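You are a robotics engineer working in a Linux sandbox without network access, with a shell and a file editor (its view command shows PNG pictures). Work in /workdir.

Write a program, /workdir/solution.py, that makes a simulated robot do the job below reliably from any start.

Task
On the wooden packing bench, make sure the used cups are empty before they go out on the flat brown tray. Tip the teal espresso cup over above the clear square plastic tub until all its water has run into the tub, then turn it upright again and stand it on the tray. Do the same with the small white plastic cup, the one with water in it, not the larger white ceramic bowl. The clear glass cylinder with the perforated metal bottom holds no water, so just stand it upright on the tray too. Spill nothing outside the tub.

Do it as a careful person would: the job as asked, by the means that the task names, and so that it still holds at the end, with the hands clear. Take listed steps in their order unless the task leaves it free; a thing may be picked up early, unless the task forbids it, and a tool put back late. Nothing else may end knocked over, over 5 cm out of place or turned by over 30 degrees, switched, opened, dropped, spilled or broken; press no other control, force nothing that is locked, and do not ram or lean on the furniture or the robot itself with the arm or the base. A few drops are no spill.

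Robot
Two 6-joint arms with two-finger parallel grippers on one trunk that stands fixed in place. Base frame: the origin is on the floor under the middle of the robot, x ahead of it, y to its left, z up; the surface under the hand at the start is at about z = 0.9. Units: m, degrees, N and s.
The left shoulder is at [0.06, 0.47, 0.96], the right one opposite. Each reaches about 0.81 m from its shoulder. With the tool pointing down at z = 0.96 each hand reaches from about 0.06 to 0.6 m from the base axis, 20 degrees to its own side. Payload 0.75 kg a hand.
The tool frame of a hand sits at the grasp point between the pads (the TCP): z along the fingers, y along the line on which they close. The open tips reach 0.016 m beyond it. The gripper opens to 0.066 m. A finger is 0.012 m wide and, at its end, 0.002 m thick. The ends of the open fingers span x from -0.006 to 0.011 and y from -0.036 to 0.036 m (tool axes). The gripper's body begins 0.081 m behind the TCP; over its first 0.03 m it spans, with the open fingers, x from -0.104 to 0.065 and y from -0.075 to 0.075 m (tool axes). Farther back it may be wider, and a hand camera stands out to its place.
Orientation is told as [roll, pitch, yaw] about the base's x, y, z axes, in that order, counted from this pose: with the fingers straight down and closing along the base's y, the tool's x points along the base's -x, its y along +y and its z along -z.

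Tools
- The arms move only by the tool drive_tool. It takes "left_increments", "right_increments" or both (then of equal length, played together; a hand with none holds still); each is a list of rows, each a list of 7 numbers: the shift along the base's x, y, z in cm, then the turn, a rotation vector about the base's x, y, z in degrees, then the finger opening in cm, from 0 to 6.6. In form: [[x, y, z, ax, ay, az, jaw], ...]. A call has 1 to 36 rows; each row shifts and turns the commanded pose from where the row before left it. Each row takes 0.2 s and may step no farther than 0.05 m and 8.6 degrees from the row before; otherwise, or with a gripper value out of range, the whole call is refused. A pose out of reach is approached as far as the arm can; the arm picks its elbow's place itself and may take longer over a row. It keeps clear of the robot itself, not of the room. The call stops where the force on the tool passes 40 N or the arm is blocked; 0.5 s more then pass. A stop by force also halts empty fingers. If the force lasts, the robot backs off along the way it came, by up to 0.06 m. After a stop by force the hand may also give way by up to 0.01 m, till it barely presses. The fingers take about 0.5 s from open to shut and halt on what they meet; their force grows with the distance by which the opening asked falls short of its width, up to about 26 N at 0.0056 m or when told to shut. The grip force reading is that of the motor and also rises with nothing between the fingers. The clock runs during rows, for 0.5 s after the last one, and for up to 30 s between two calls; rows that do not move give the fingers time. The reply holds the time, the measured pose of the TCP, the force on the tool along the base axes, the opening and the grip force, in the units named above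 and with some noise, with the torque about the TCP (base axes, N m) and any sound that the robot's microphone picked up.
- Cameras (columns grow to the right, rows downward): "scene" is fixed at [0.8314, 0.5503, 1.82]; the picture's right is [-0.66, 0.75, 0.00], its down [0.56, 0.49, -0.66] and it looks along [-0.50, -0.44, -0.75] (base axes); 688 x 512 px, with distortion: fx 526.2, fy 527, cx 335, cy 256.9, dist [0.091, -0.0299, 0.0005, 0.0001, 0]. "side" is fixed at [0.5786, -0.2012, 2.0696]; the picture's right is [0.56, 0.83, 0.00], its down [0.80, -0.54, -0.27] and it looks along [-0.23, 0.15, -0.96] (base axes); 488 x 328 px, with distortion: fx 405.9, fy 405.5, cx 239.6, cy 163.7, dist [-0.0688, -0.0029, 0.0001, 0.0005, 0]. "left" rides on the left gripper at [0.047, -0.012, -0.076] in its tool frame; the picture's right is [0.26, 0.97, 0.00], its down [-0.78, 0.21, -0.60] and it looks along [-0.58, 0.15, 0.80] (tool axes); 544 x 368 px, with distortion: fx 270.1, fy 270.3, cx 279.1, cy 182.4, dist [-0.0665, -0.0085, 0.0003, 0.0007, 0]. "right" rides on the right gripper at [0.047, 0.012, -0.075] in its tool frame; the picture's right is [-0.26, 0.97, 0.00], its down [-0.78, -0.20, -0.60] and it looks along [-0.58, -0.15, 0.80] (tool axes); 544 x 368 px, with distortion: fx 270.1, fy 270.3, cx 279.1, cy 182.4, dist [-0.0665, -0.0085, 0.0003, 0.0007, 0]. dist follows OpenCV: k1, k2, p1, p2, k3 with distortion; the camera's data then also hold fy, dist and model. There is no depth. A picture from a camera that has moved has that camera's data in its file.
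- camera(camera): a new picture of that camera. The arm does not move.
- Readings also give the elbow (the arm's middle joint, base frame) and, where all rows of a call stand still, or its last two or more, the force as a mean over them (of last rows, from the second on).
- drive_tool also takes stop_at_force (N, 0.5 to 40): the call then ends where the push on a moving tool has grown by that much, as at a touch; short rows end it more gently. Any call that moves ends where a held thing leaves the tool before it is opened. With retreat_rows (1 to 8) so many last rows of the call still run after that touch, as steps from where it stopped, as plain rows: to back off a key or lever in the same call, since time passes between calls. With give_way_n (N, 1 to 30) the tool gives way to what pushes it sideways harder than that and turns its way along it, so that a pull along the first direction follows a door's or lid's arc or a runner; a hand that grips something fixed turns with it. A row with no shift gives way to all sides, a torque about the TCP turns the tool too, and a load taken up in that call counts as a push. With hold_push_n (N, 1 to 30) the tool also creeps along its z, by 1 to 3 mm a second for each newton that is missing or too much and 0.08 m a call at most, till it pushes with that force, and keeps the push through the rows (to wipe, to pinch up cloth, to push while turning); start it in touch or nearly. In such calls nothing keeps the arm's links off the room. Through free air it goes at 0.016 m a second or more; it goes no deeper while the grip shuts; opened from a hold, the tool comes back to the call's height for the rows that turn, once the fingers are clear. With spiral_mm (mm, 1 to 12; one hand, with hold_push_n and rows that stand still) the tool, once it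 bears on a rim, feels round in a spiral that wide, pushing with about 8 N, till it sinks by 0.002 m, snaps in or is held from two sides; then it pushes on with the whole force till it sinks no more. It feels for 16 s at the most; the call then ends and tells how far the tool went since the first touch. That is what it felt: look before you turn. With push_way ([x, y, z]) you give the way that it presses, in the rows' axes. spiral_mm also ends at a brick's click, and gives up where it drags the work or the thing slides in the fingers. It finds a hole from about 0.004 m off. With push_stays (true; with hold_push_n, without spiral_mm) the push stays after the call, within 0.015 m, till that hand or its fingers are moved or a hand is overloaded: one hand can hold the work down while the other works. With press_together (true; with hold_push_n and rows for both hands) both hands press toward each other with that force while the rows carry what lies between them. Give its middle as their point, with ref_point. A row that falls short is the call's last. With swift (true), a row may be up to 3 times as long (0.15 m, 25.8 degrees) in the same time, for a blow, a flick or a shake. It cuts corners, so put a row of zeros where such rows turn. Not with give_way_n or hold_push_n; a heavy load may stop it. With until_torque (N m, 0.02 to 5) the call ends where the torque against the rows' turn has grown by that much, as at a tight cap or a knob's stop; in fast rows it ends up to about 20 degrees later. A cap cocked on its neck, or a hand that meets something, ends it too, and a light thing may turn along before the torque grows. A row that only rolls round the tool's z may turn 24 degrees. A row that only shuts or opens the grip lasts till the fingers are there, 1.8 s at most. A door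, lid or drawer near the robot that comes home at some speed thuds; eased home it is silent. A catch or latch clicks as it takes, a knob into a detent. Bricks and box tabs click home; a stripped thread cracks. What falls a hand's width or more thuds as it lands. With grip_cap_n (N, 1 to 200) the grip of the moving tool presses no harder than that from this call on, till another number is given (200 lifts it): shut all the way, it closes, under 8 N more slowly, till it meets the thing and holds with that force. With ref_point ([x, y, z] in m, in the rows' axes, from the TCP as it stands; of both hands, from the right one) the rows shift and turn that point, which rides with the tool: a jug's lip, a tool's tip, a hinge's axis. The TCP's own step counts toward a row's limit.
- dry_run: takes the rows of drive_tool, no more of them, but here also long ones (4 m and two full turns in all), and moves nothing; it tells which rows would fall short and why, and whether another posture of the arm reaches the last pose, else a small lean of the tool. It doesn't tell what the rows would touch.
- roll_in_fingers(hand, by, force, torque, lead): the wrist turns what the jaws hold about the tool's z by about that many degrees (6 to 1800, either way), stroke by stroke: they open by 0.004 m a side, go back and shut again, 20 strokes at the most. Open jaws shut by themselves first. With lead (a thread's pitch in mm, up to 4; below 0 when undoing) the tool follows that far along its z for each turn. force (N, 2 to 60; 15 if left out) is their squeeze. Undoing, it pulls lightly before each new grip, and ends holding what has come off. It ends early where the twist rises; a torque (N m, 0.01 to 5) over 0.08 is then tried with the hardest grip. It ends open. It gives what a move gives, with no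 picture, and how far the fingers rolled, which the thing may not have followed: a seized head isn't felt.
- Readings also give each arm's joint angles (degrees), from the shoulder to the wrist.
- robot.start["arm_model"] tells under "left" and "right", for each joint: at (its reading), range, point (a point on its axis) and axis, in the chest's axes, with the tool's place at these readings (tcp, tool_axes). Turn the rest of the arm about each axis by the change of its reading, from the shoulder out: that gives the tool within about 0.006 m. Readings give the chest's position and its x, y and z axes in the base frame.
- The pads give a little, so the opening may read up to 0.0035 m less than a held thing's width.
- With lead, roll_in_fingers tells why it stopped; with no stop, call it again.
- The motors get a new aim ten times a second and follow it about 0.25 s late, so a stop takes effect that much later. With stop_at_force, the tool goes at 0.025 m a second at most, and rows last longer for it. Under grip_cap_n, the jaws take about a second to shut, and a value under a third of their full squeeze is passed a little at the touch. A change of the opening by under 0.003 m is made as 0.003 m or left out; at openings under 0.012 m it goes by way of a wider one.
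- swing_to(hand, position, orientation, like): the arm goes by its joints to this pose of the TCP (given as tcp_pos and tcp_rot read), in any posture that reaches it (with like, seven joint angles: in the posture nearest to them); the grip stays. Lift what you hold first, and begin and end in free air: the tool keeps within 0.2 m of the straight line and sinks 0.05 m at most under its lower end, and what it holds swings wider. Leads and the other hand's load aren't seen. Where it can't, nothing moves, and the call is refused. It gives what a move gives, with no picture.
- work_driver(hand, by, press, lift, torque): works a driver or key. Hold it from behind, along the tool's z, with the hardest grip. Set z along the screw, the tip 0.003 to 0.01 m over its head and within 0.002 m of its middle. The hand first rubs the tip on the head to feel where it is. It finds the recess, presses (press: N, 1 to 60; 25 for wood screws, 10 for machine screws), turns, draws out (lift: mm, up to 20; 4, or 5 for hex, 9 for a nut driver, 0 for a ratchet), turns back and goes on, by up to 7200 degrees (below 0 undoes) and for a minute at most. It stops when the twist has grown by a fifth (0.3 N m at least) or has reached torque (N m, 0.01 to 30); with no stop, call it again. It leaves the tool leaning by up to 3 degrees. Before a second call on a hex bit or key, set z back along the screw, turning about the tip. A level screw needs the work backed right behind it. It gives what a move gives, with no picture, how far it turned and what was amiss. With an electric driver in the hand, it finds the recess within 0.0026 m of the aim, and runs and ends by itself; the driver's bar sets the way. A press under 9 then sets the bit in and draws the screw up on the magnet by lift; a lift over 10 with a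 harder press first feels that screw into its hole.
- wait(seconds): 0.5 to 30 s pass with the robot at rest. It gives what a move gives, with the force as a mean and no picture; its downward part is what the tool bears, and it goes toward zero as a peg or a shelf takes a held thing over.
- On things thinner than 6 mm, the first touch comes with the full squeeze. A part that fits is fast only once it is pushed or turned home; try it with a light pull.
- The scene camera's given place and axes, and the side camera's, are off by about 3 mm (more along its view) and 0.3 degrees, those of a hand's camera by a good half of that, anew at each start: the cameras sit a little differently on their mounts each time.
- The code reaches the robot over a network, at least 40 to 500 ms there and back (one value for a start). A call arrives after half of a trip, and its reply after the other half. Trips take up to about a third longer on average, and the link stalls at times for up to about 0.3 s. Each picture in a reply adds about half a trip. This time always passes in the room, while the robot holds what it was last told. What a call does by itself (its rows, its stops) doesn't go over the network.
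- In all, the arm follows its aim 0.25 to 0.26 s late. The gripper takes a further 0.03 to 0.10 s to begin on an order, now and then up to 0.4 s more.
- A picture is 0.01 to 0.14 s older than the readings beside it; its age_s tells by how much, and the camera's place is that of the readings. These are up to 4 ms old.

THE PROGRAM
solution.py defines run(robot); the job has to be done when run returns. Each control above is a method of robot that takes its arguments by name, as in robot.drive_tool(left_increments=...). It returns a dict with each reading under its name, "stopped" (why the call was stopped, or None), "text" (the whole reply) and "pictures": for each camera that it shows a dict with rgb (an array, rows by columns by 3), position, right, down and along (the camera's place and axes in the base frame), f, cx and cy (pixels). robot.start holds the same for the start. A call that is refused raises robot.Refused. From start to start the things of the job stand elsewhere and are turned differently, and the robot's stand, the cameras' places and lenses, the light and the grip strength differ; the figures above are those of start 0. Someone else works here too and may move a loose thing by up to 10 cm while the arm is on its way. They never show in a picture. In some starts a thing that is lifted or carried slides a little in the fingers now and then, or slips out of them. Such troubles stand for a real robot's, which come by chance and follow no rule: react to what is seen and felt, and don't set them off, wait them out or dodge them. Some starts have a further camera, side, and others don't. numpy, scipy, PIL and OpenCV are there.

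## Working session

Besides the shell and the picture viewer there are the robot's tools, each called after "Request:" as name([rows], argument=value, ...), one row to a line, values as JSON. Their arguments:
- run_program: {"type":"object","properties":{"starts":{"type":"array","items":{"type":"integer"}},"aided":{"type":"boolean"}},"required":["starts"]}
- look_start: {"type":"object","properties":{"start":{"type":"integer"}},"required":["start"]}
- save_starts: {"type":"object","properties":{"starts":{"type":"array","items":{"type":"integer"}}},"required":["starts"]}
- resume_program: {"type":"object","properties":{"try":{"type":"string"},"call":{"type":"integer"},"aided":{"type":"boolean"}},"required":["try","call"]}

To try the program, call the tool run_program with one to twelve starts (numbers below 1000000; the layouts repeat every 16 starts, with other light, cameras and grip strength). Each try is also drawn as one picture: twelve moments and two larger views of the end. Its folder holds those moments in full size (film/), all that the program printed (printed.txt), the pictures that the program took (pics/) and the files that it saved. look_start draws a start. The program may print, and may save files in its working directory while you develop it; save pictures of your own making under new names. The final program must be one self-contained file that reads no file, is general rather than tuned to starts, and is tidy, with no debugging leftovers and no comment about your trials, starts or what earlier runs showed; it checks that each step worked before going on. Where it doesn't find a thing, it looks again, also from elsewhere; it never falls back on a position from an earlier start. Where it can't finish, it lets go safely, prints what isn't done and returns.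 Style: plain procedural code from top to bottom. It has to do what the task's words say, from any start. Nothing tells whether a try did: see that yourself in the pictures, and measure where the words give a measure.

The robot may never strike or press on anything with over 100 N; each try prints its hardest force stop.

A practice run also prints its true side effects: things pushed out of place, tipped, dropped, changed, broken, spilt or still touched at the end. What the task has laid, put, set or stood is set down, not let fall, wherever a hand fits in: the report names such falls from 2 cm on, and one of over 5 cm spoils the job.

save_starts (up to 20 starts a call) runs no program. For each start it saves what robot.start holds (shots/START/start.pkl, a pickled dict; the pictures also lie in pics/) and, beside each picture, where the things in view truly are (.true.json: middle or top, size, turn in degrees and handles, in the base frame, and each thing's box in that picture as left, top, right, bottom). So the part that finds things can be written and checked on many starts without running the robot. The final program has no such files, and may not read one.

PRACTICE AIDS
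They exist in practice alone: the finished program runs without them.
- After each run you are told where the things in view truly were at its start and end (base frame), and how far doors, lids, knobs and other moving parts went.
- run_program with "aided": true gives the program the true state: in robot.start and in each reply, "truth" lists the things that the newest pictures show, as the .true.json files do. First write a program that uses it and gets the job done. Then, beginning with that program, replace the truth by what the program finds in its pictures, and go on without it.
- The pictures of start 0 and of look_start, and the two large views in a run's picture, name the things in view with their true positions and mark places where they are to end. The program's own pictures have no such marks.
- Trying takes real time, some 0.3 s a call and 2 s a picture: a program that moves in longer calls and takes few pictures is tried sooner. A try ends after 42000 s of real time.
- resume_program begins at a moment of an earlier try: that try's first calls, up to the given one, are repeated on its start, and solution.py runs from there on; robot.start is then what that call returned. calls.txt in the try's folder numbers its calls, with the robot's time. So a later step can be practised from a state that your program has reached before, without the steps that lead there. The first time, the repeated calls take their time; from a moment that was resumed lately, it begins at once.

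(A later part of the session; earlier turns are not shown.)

```bash
cd /workdir; cat runs/005_start2/printed.txt | head -32; cat > dev/sn.py <<'E'
import sys,glob,pickle,cv2,numpy as np,re,os
run,pat,cols=sys.argv[1],sys.argv[2],int(sys.argv[3]); flip=len(sys.argv)>4
ims=[]
for f in sorted(glob.glob(run+'/snap_*.pkl')):
    if not re.search(pat,os.path.basename(f)): continue
    d=pickle.load(open(f,'rb')); im=np.ascontiguousarray(d['pic']['rgb'][...,::-1])
    if flip: im=np.ascontiguousarray(im[::-1,::-1])
    cv2.putText(im,os.path.basename(f)[5:-4],(4,16),0,.55,(0,255,0),2); ims.append(im)
H=max(i.shape[0] for i in ims);W=max(i.shape[1] for i in ims)
M=np.zeros(((len(ims)+cols-1)//cols*H,cols*W,3),np.uint8)
for k,i in enumerate(ims): M[k//cols*H:k//cols*H+i.shape[0],k%cols*W:k%cols*W+i.shape[1]]=i
cv2.imwrite('/workdir/dev/m1.png',M)
E
python3 dev/sn.py runs/005_start2 'right_esp' 4; cp dev/m1.png dev/m2.png;  python3 dev/sn.py runs/005_start2 'left_' 4 f; cp dev/m1.png dev/m3.png; python3 dev/sn.py runs/005_start2 'right_white' 4
```

```text
obs 6.6 [0.449, 0.0299, 1.0623] [-1.2, -34.8, -88.9] F [-20.9, 17.1, -11.0] gap 0.066 0.0 [39.8, 32.8, 0.0, 48.3, 27.1, 76.9, -50.5] None []
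at 13.4 [0.3773, -0.4678, 0.9548] [8.4, -20.3, -3.0] F [-1.0, -0.8, 5.9] gap 0.0299 0.0 [-5.4, -15.8, 0.0, 130.4, 12.8, 46.2, -11.2] None []
shut 14.9 [0.3771, -0.4678, 0.9537] [8.4, -20.1, -3.0] F [-1.2, -1.6, 6.8] gap 0.0044 33.2 [-5.4, -15.7, 0.0, 130.5, 12.8, 46.2, -11.2] None []
up 18.5 [0.3785, -0.4675, 1.0725] [8.7, -17.9, -2.9] F [-1.3, -0.6, -9.7] gap 0.0044 33.5 [-5.5, -19.2, 0.0, 109.7, 10.0, 72.3, -5.6] None []
over 24.3 [0.4869, -0.3159, 1.0699] [8.6, -21.0, 43.6] F [-16.7, -3.4, -8.7] gap 0.0044 33.0 [11.9, 8.9, 0.0, 79.7, 18.6, 78.5, -35.0] None []
phi30 27.4 [0.4918, -0.3017, 1.0694] [-22.1, -17.3, 55.3] F [16.7, 8.7, 5.0] gap 0.0044 33.2 [26.1, 3.4, 0.0, 88.5, -12.7, 63.1, -22.5] None []
phi45 29.5 [0.4791, -0.2998, 1.0832] [-39.2, -16.0, 59.9] F [13.9, 9.2, 3.2] gap 0.0044 32.7 [34.3, -1.7, 0.0, 97.4, -34.5, 57.5, -8.1] None []
phi60 31.5 [0.4712, -0.2926, 1.0877] [-54.1, -12.3, 64.0] F [11.9, 8.5, 2.1] gap 0.0044 33.2 [41.6, -2.4, 0.0, 104.1, -55.9, 57.9, 6.5] None []
phi75 33.5 [0.4583, -0.2866, 1.0996] [-69.1, -9.1, 66.6] F [1.7, 1.3, 3.9] gap 0.0044 33.1 [48.0, -2.4, 0.0, 110.3, -75.3, 63.7, 20.0] None []
phi90 35.5 [0.4514, -0.2742, 1.098] [-82.7, -3.2, 67.3] F [2.5, 0.6, 5.1] gap 0.0044 33.3 [52.5, 2.6, 0.0, 113.8, -90.1, 73.2, 28.6] None []
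phi105 37.4 [0.4391, -0.2645, 1.11] [-96.6, 2.5, 66.7] F [1.0, -0.9, 4.6] gap 0.0044 33.4 [55.2, 6.6, 0.0, 116.6, -102.0, 83.9, 31.9] None []
phi115 39.0 [0.432, -0.257, 1.1184] [-106.1, 6.0, 66.6] F [0.7, -0.8, 4.8] gap 0.0044 32.7 [55.7, 9.2, 0.0, 118.5, -110.3, 90.2, 33.2] None []
back 47.2 [0.4897, -0.3127, 1.0641] [7.7, -19.0, 43.6] F [-15.8, -1.9, -8.8] gap 0.0044 33.4 [13.1, 10.3, 0.0, 78.4, 16.5, 79.1, -33.2] None []
above 57.8 [0.4293, -0.1186, 0.9855] [8.4, -20.5, 43.6] F [2.2, 1.5, 5.9] gap 0.0044 33.2 [39.8, 17.5, 0.0, 83.5, 11.3, 59.6, -9.5] None []
down 58.8 [0.4292, -0.1186, 0.9724] [8.4, -20.5, 43.8] F [1.7, 1.8, 4.9] gap 0.0044 33.2 [39.8, 18.1, 0.0, 85.2, 11.6, 57.4, -10.2] None []
down 59.8 [0.4289, -0.1189, 0.9673] [8.6, -19.9, 43.6] F [-7.7, -5.0, -1.5] gap 0.0044 33.0 [39.7, 18.6, 0.0, 85.3, 11.8, 57.4, -10.2] None []
down 60.7 [0.4307, -0.1195, 0.967] [8.4, -20.0, 43.4] F [4.0, 2.1, 4.4] gap 0.0044 33.2 [39.6, 18.7, 0.0, 85.4, 11.5, 57.1, -10.0] None []
down 61.9 [0.4292, -0.1182, 0.9635] [8.3, -20.2, 43.4] F [1.6, 1.4, 4.8] gap 0.0044 32.9 [39.9, 18.7, 0.0, 86.0, 11.5, 56.2, -9.8] None []
down 62.9 [0.4286, -0.1185, 0.9583] [8.5, -20.2, 43.9] F [1.1, 2.8, 6.1] gap 0.0044 32.6 [39.8, 18.9, 0.0, 86.7, 12.1, 55.5, -10.9] None []
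down 63.9 [0.4297, -0.1187, 0.9551] [8.4, -20.4, 43.6] F [5.1, 3.5, 11.5] gap 0.0044 32.8 [39.8, 19.0, 0.0, 87.2, 12.0, 54.6, -10.7] None []
down 64.9 [0.4307, -0.1189, 0.9547] [8.6, -20.8, 43.2] F [-2.3, -2.3, 8.1] gap 0.0044 32.8 [39.6, 18.9, 0.0, 87.5, 12.2, 54.0, -10.7] None []
open 66.3 [0.4301, -0.1193, 0.9486] [8.6, -20.0, 43.2] F [0.9, 1.3, 3.6] gap 0.0304 0.0 [39.6, 19.5, 0.0, 87.7, 12.2, 54.0, -10.7] None []
at 87.6 [0.4977, -0.4587, 0.9399] [-0.1, -19.4, -0.3] F [-10.8, -1.2, -1.9] gap 0.0304 0.1 [1.8, 7.3, 0.0, 106.6, -1.1, 46.7, 2.7] None []
shut 89.1 [0.498, -0.4577, 0.9401] [-0.1, -19.5, -0.5] F [-4.6, -1.9, 2.5] gap 0.0018 33.2 [2.0, 7.4, 0.0, 106.5, -1.3, 46.7, 3.3] None []
up 92.8 [0.5042, -0.458, 1.0549] [-0.2, -17.7, 0.0] F [1.5, 1.8, -9.8] gap 0.0018 32.7 [1.9, 4.7, 0.0, 87.0, -0.9, 70.7, 2.1] None []
over 98.6 [0.4885, -0.3174, 1.0802] [0.7, -21.6, 45.8] F [-13.7, -4.2, -7.7] gap 0.0018 32.8 [14.5, 6.3, 0.0, 81.1, 12.0, 74.7, -32.8] None []
phi30 101.7 [0.4917, -0.3061, 1.0672] [-30.7, -15.3, 57.5] F [16.8, 8.8, 3.9] gap 0.0018 32.5 [29.3, 1.9, 0.0, 92.8, -23.5, 59.5, -16.5] None []
phi45 103.9 [0.4825, -0.3043, 1.086] [-47.3, -14.2, 61.1] F [13.3, 9.0, 3.4] gap 0.0018 32.6 [36.8, -1.8, 0.0, 100.3, -45.9, 56.9, -0.7] None []
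phi60 105.9 [0.4732, -0.2969, 1.0898] [-62.0, -10.6, 64.5] F [8.4, 6.0, 2.2] gap 0.0018 32.8 [43.5, -1.7, 0.0, 107.1, -66.8, 59.7, 14.3] None []
phi75 107.8 [0.4588, -0.2895, 1.0995] [-76.4, -6.3, 66.1] F [2.6, 1.7, 5.1] gap 0.0018 32.9 [49.3, -0.2, 0.0, 112.6, -83.8, 68.2, 25.4] None []
phi90 109.8 [0.4525, -0.2774, 1.1011] [-90.3, -0.2, 66.3] F [2.7, 0.3, 5.7] gap 0.0018 33.3 [52.5, 5.2, 0.0, 115.5, -97.4, 78.4, 31.6] None []
phi105 111.8 [0.4395, -0.2654, 1.1158] [-104.4, 4.4, 66.1] F [2.4, 0.8, 5.1] gap 0.0018 32.9 [54.2, 8.8, 0.0, 118.2, -109.2, 88.6, 34.3] None []
```

View /workdir/dev/m2.png

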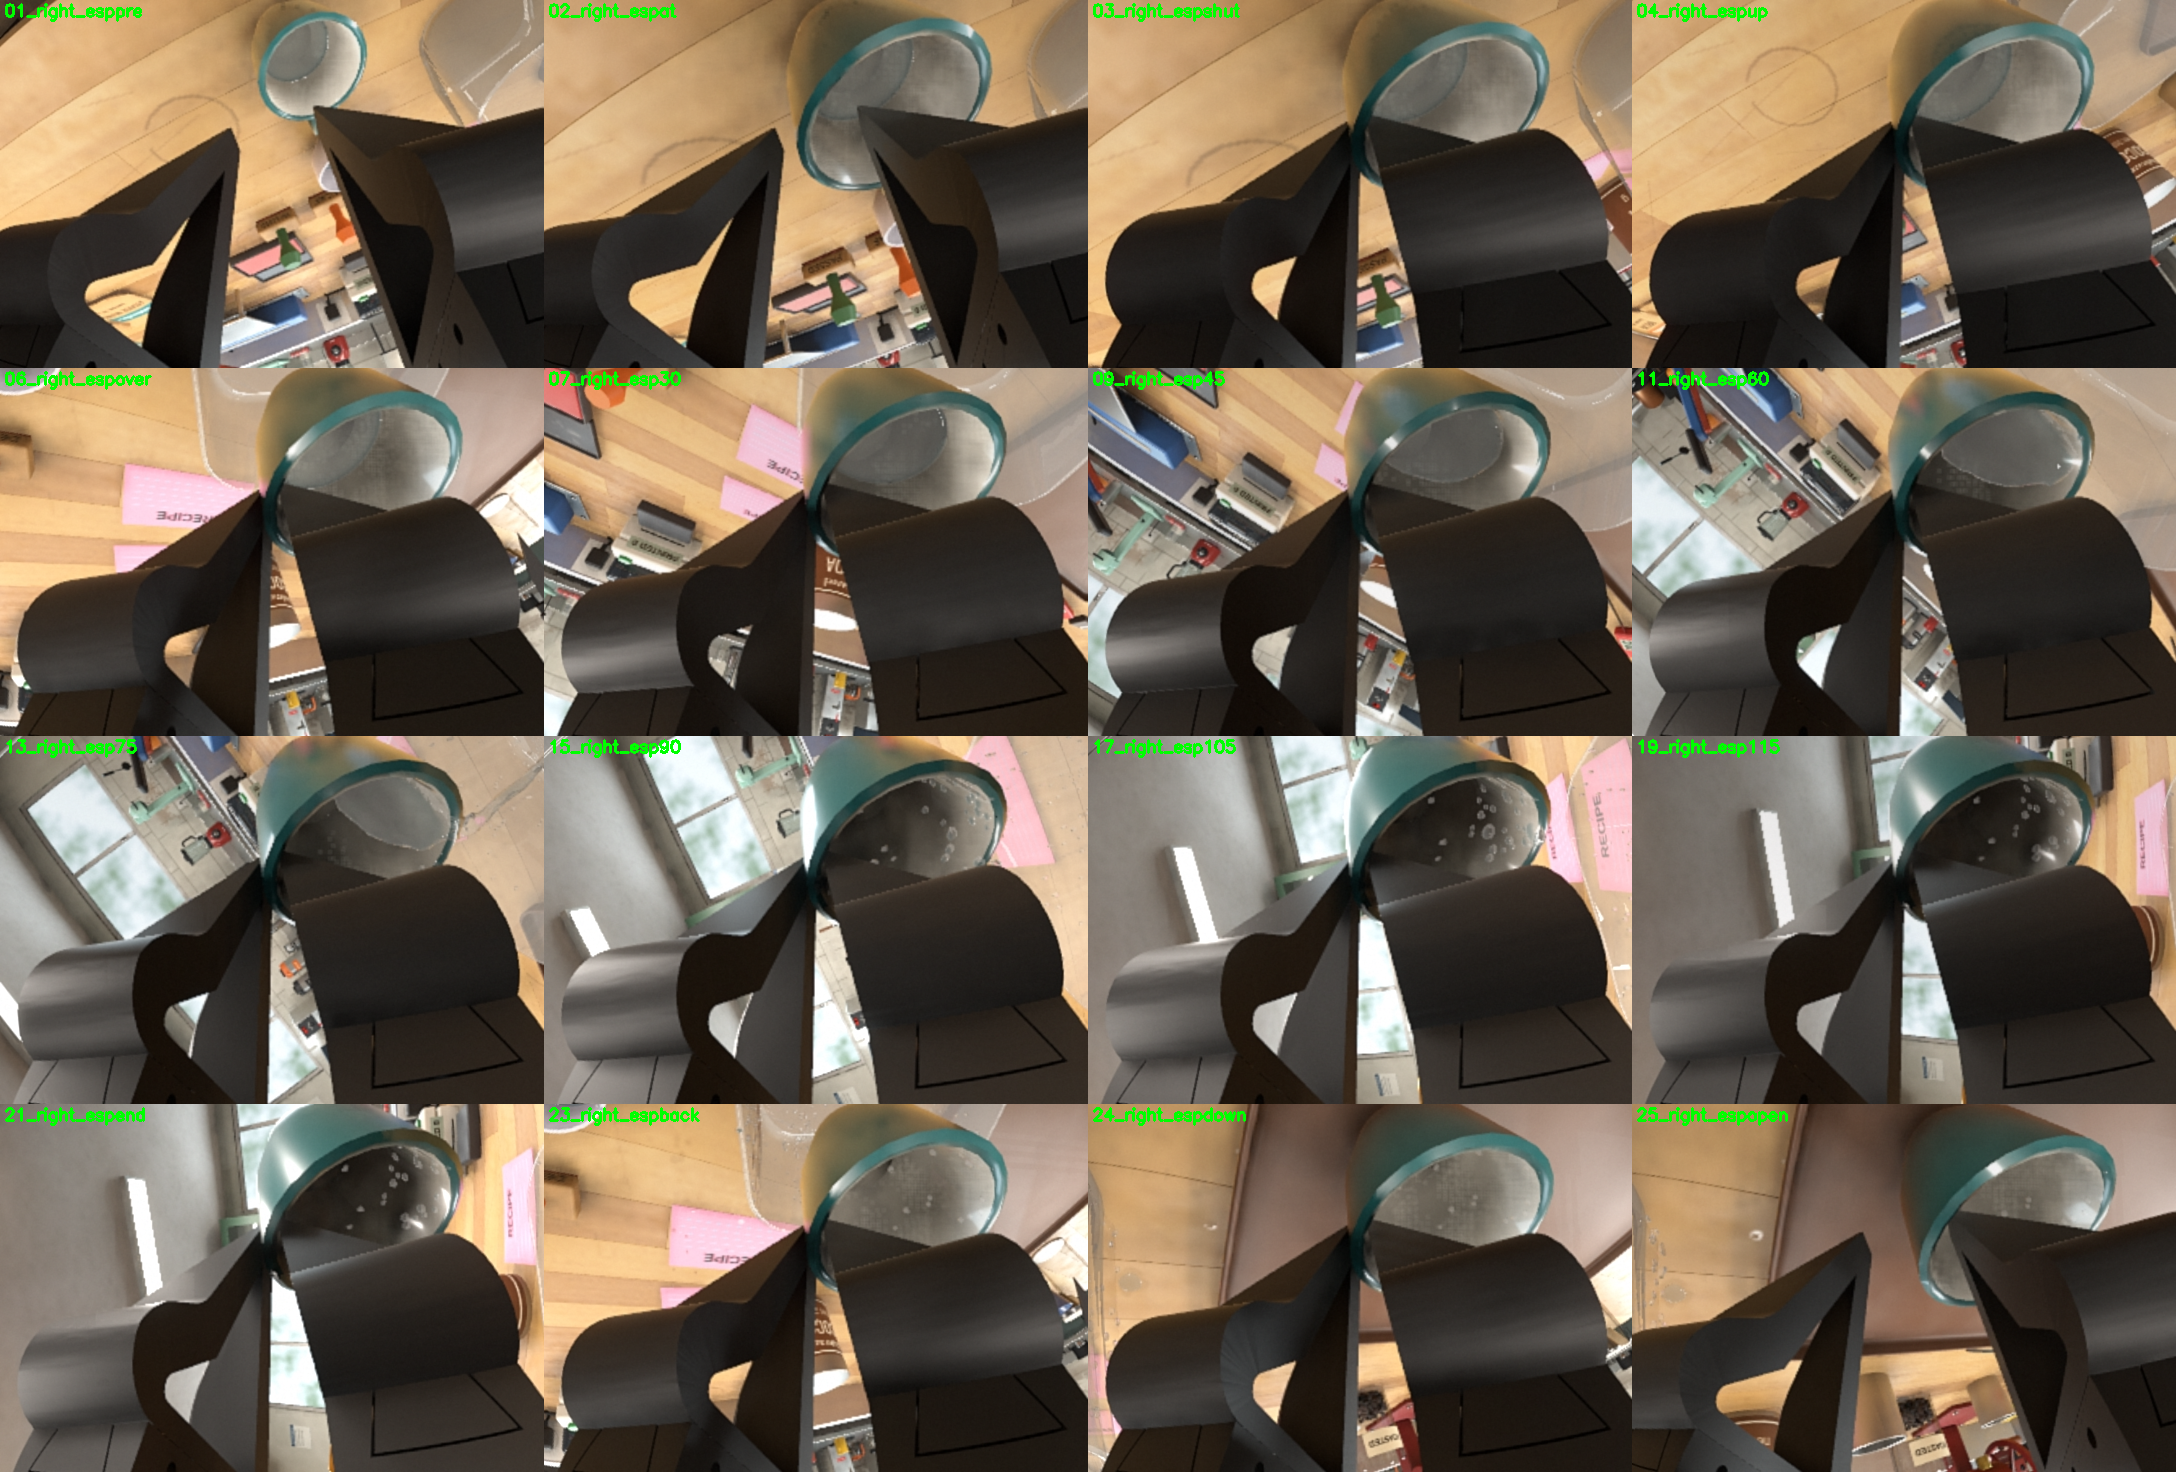

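View /workdir/dev/m3.png

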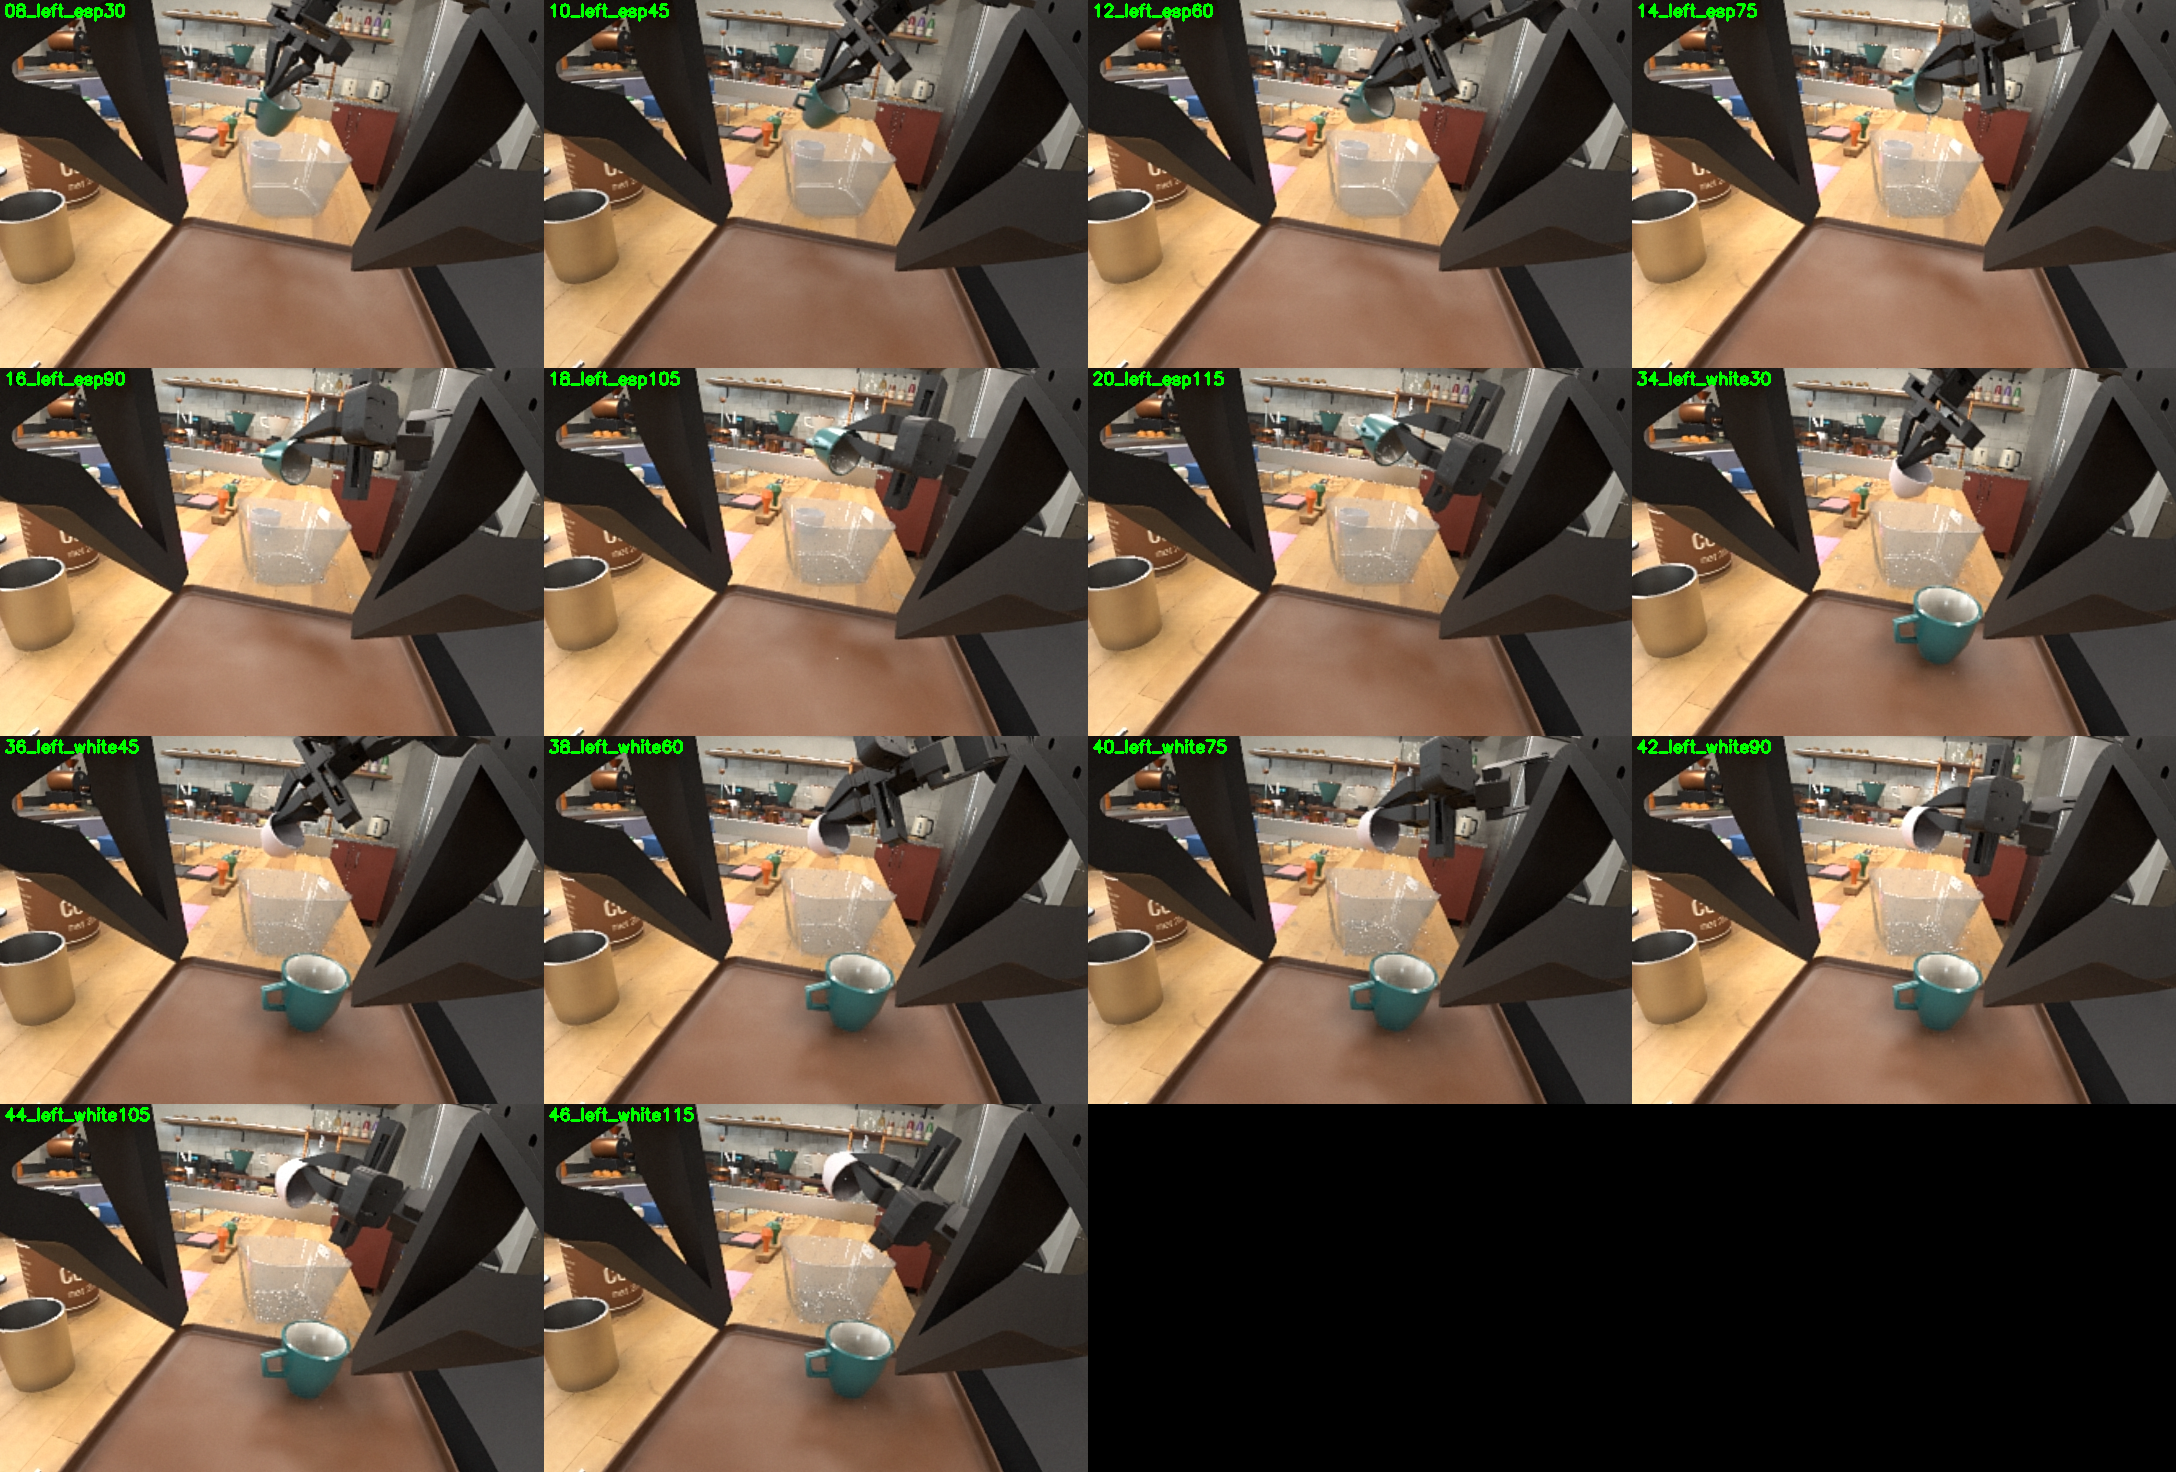

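View /workdir/dev/m1.png

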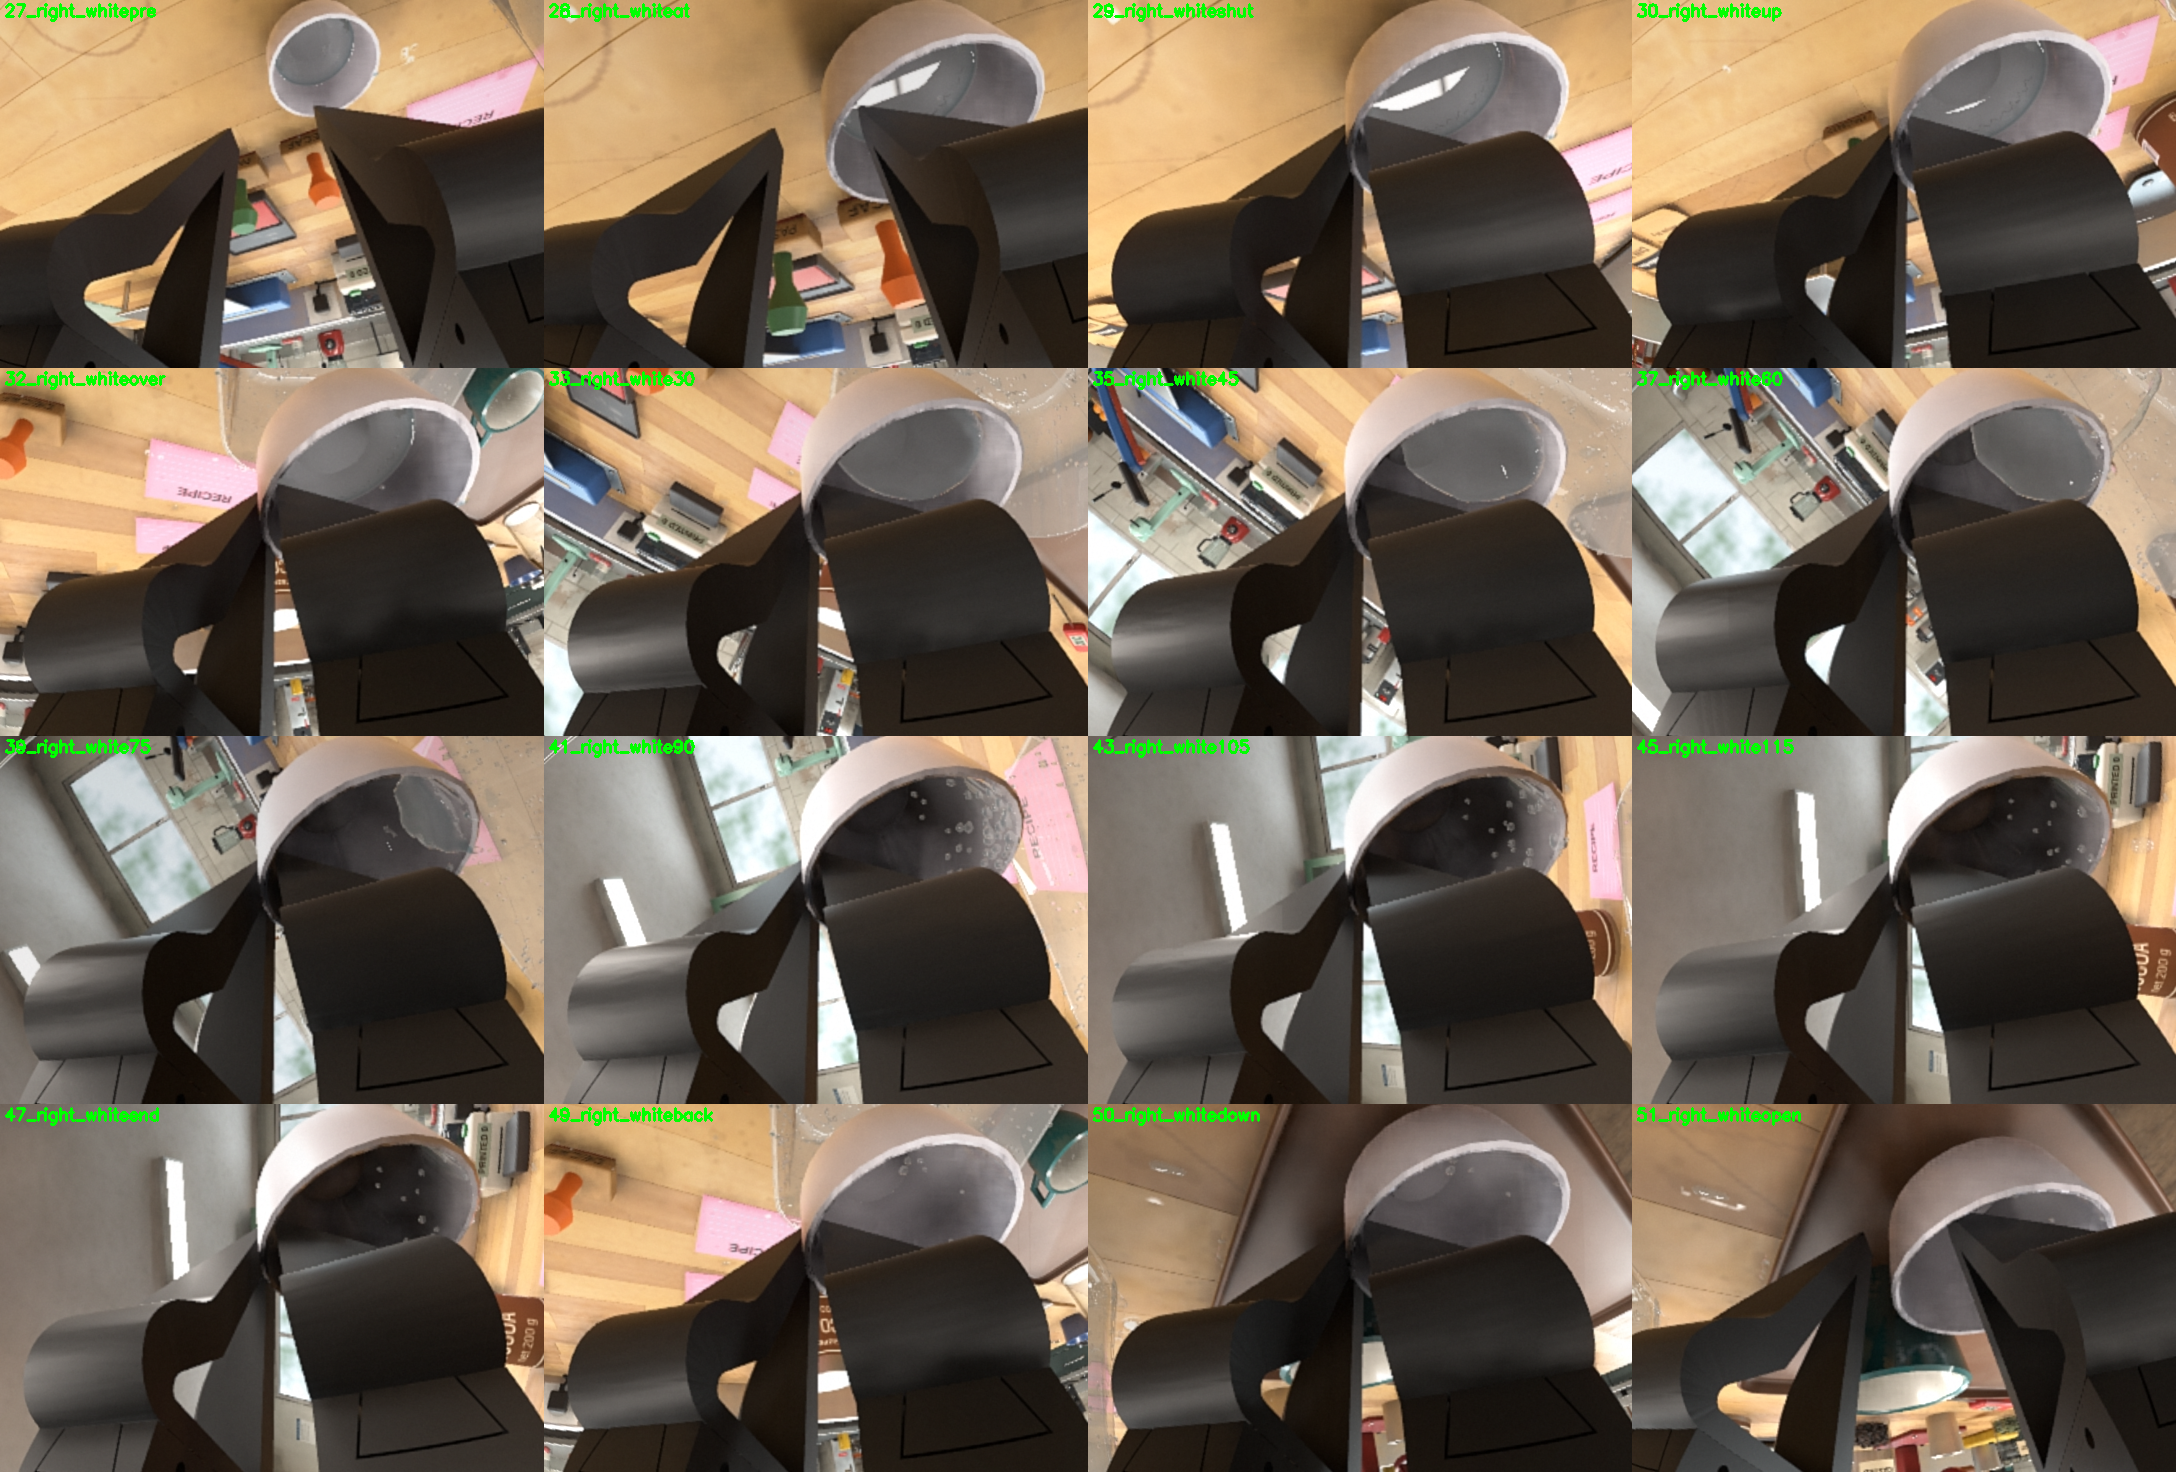

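```bash
cd /workdir/dev; cat > t3.py <<'E'
import pickle,cv2,numpy as np,glob
def g(n): return pickle.load(open(glob.glob(f'../runs/005_start2/snap_{n:02d}_*')[0],'rb'))['pic']['rgb'][...,::-1]
t=[cv2.resize(g(n)[::-1,::-1][60:270,180:390],None,fx=3,fy=3,interpolation=cv2.INTER_CUBIC) for n in (12,14,16,36,38,42)]
cv2.imwrite('m1.png',np.vstack([np.hstack(t[:3]),np.hstack(t[3:])]))
t=[cv2.resize(g(n)[220:400,70:300],None,fx=4,fy=4,interpolation=cv2.INTER_CUBIC) for n in (26,52)]
t2=[cv2.resize(g(n)[0:180,314:544],None,fx=4,fy=4,interpolation=cv2.INTER_CUBIC) for n in (13,37)]
cv2.imwrite('m2.png',np.vstack([np.hstack(t),np.hstack(t2)]))
E
python3 t3.py
```

```text
(no output)
```

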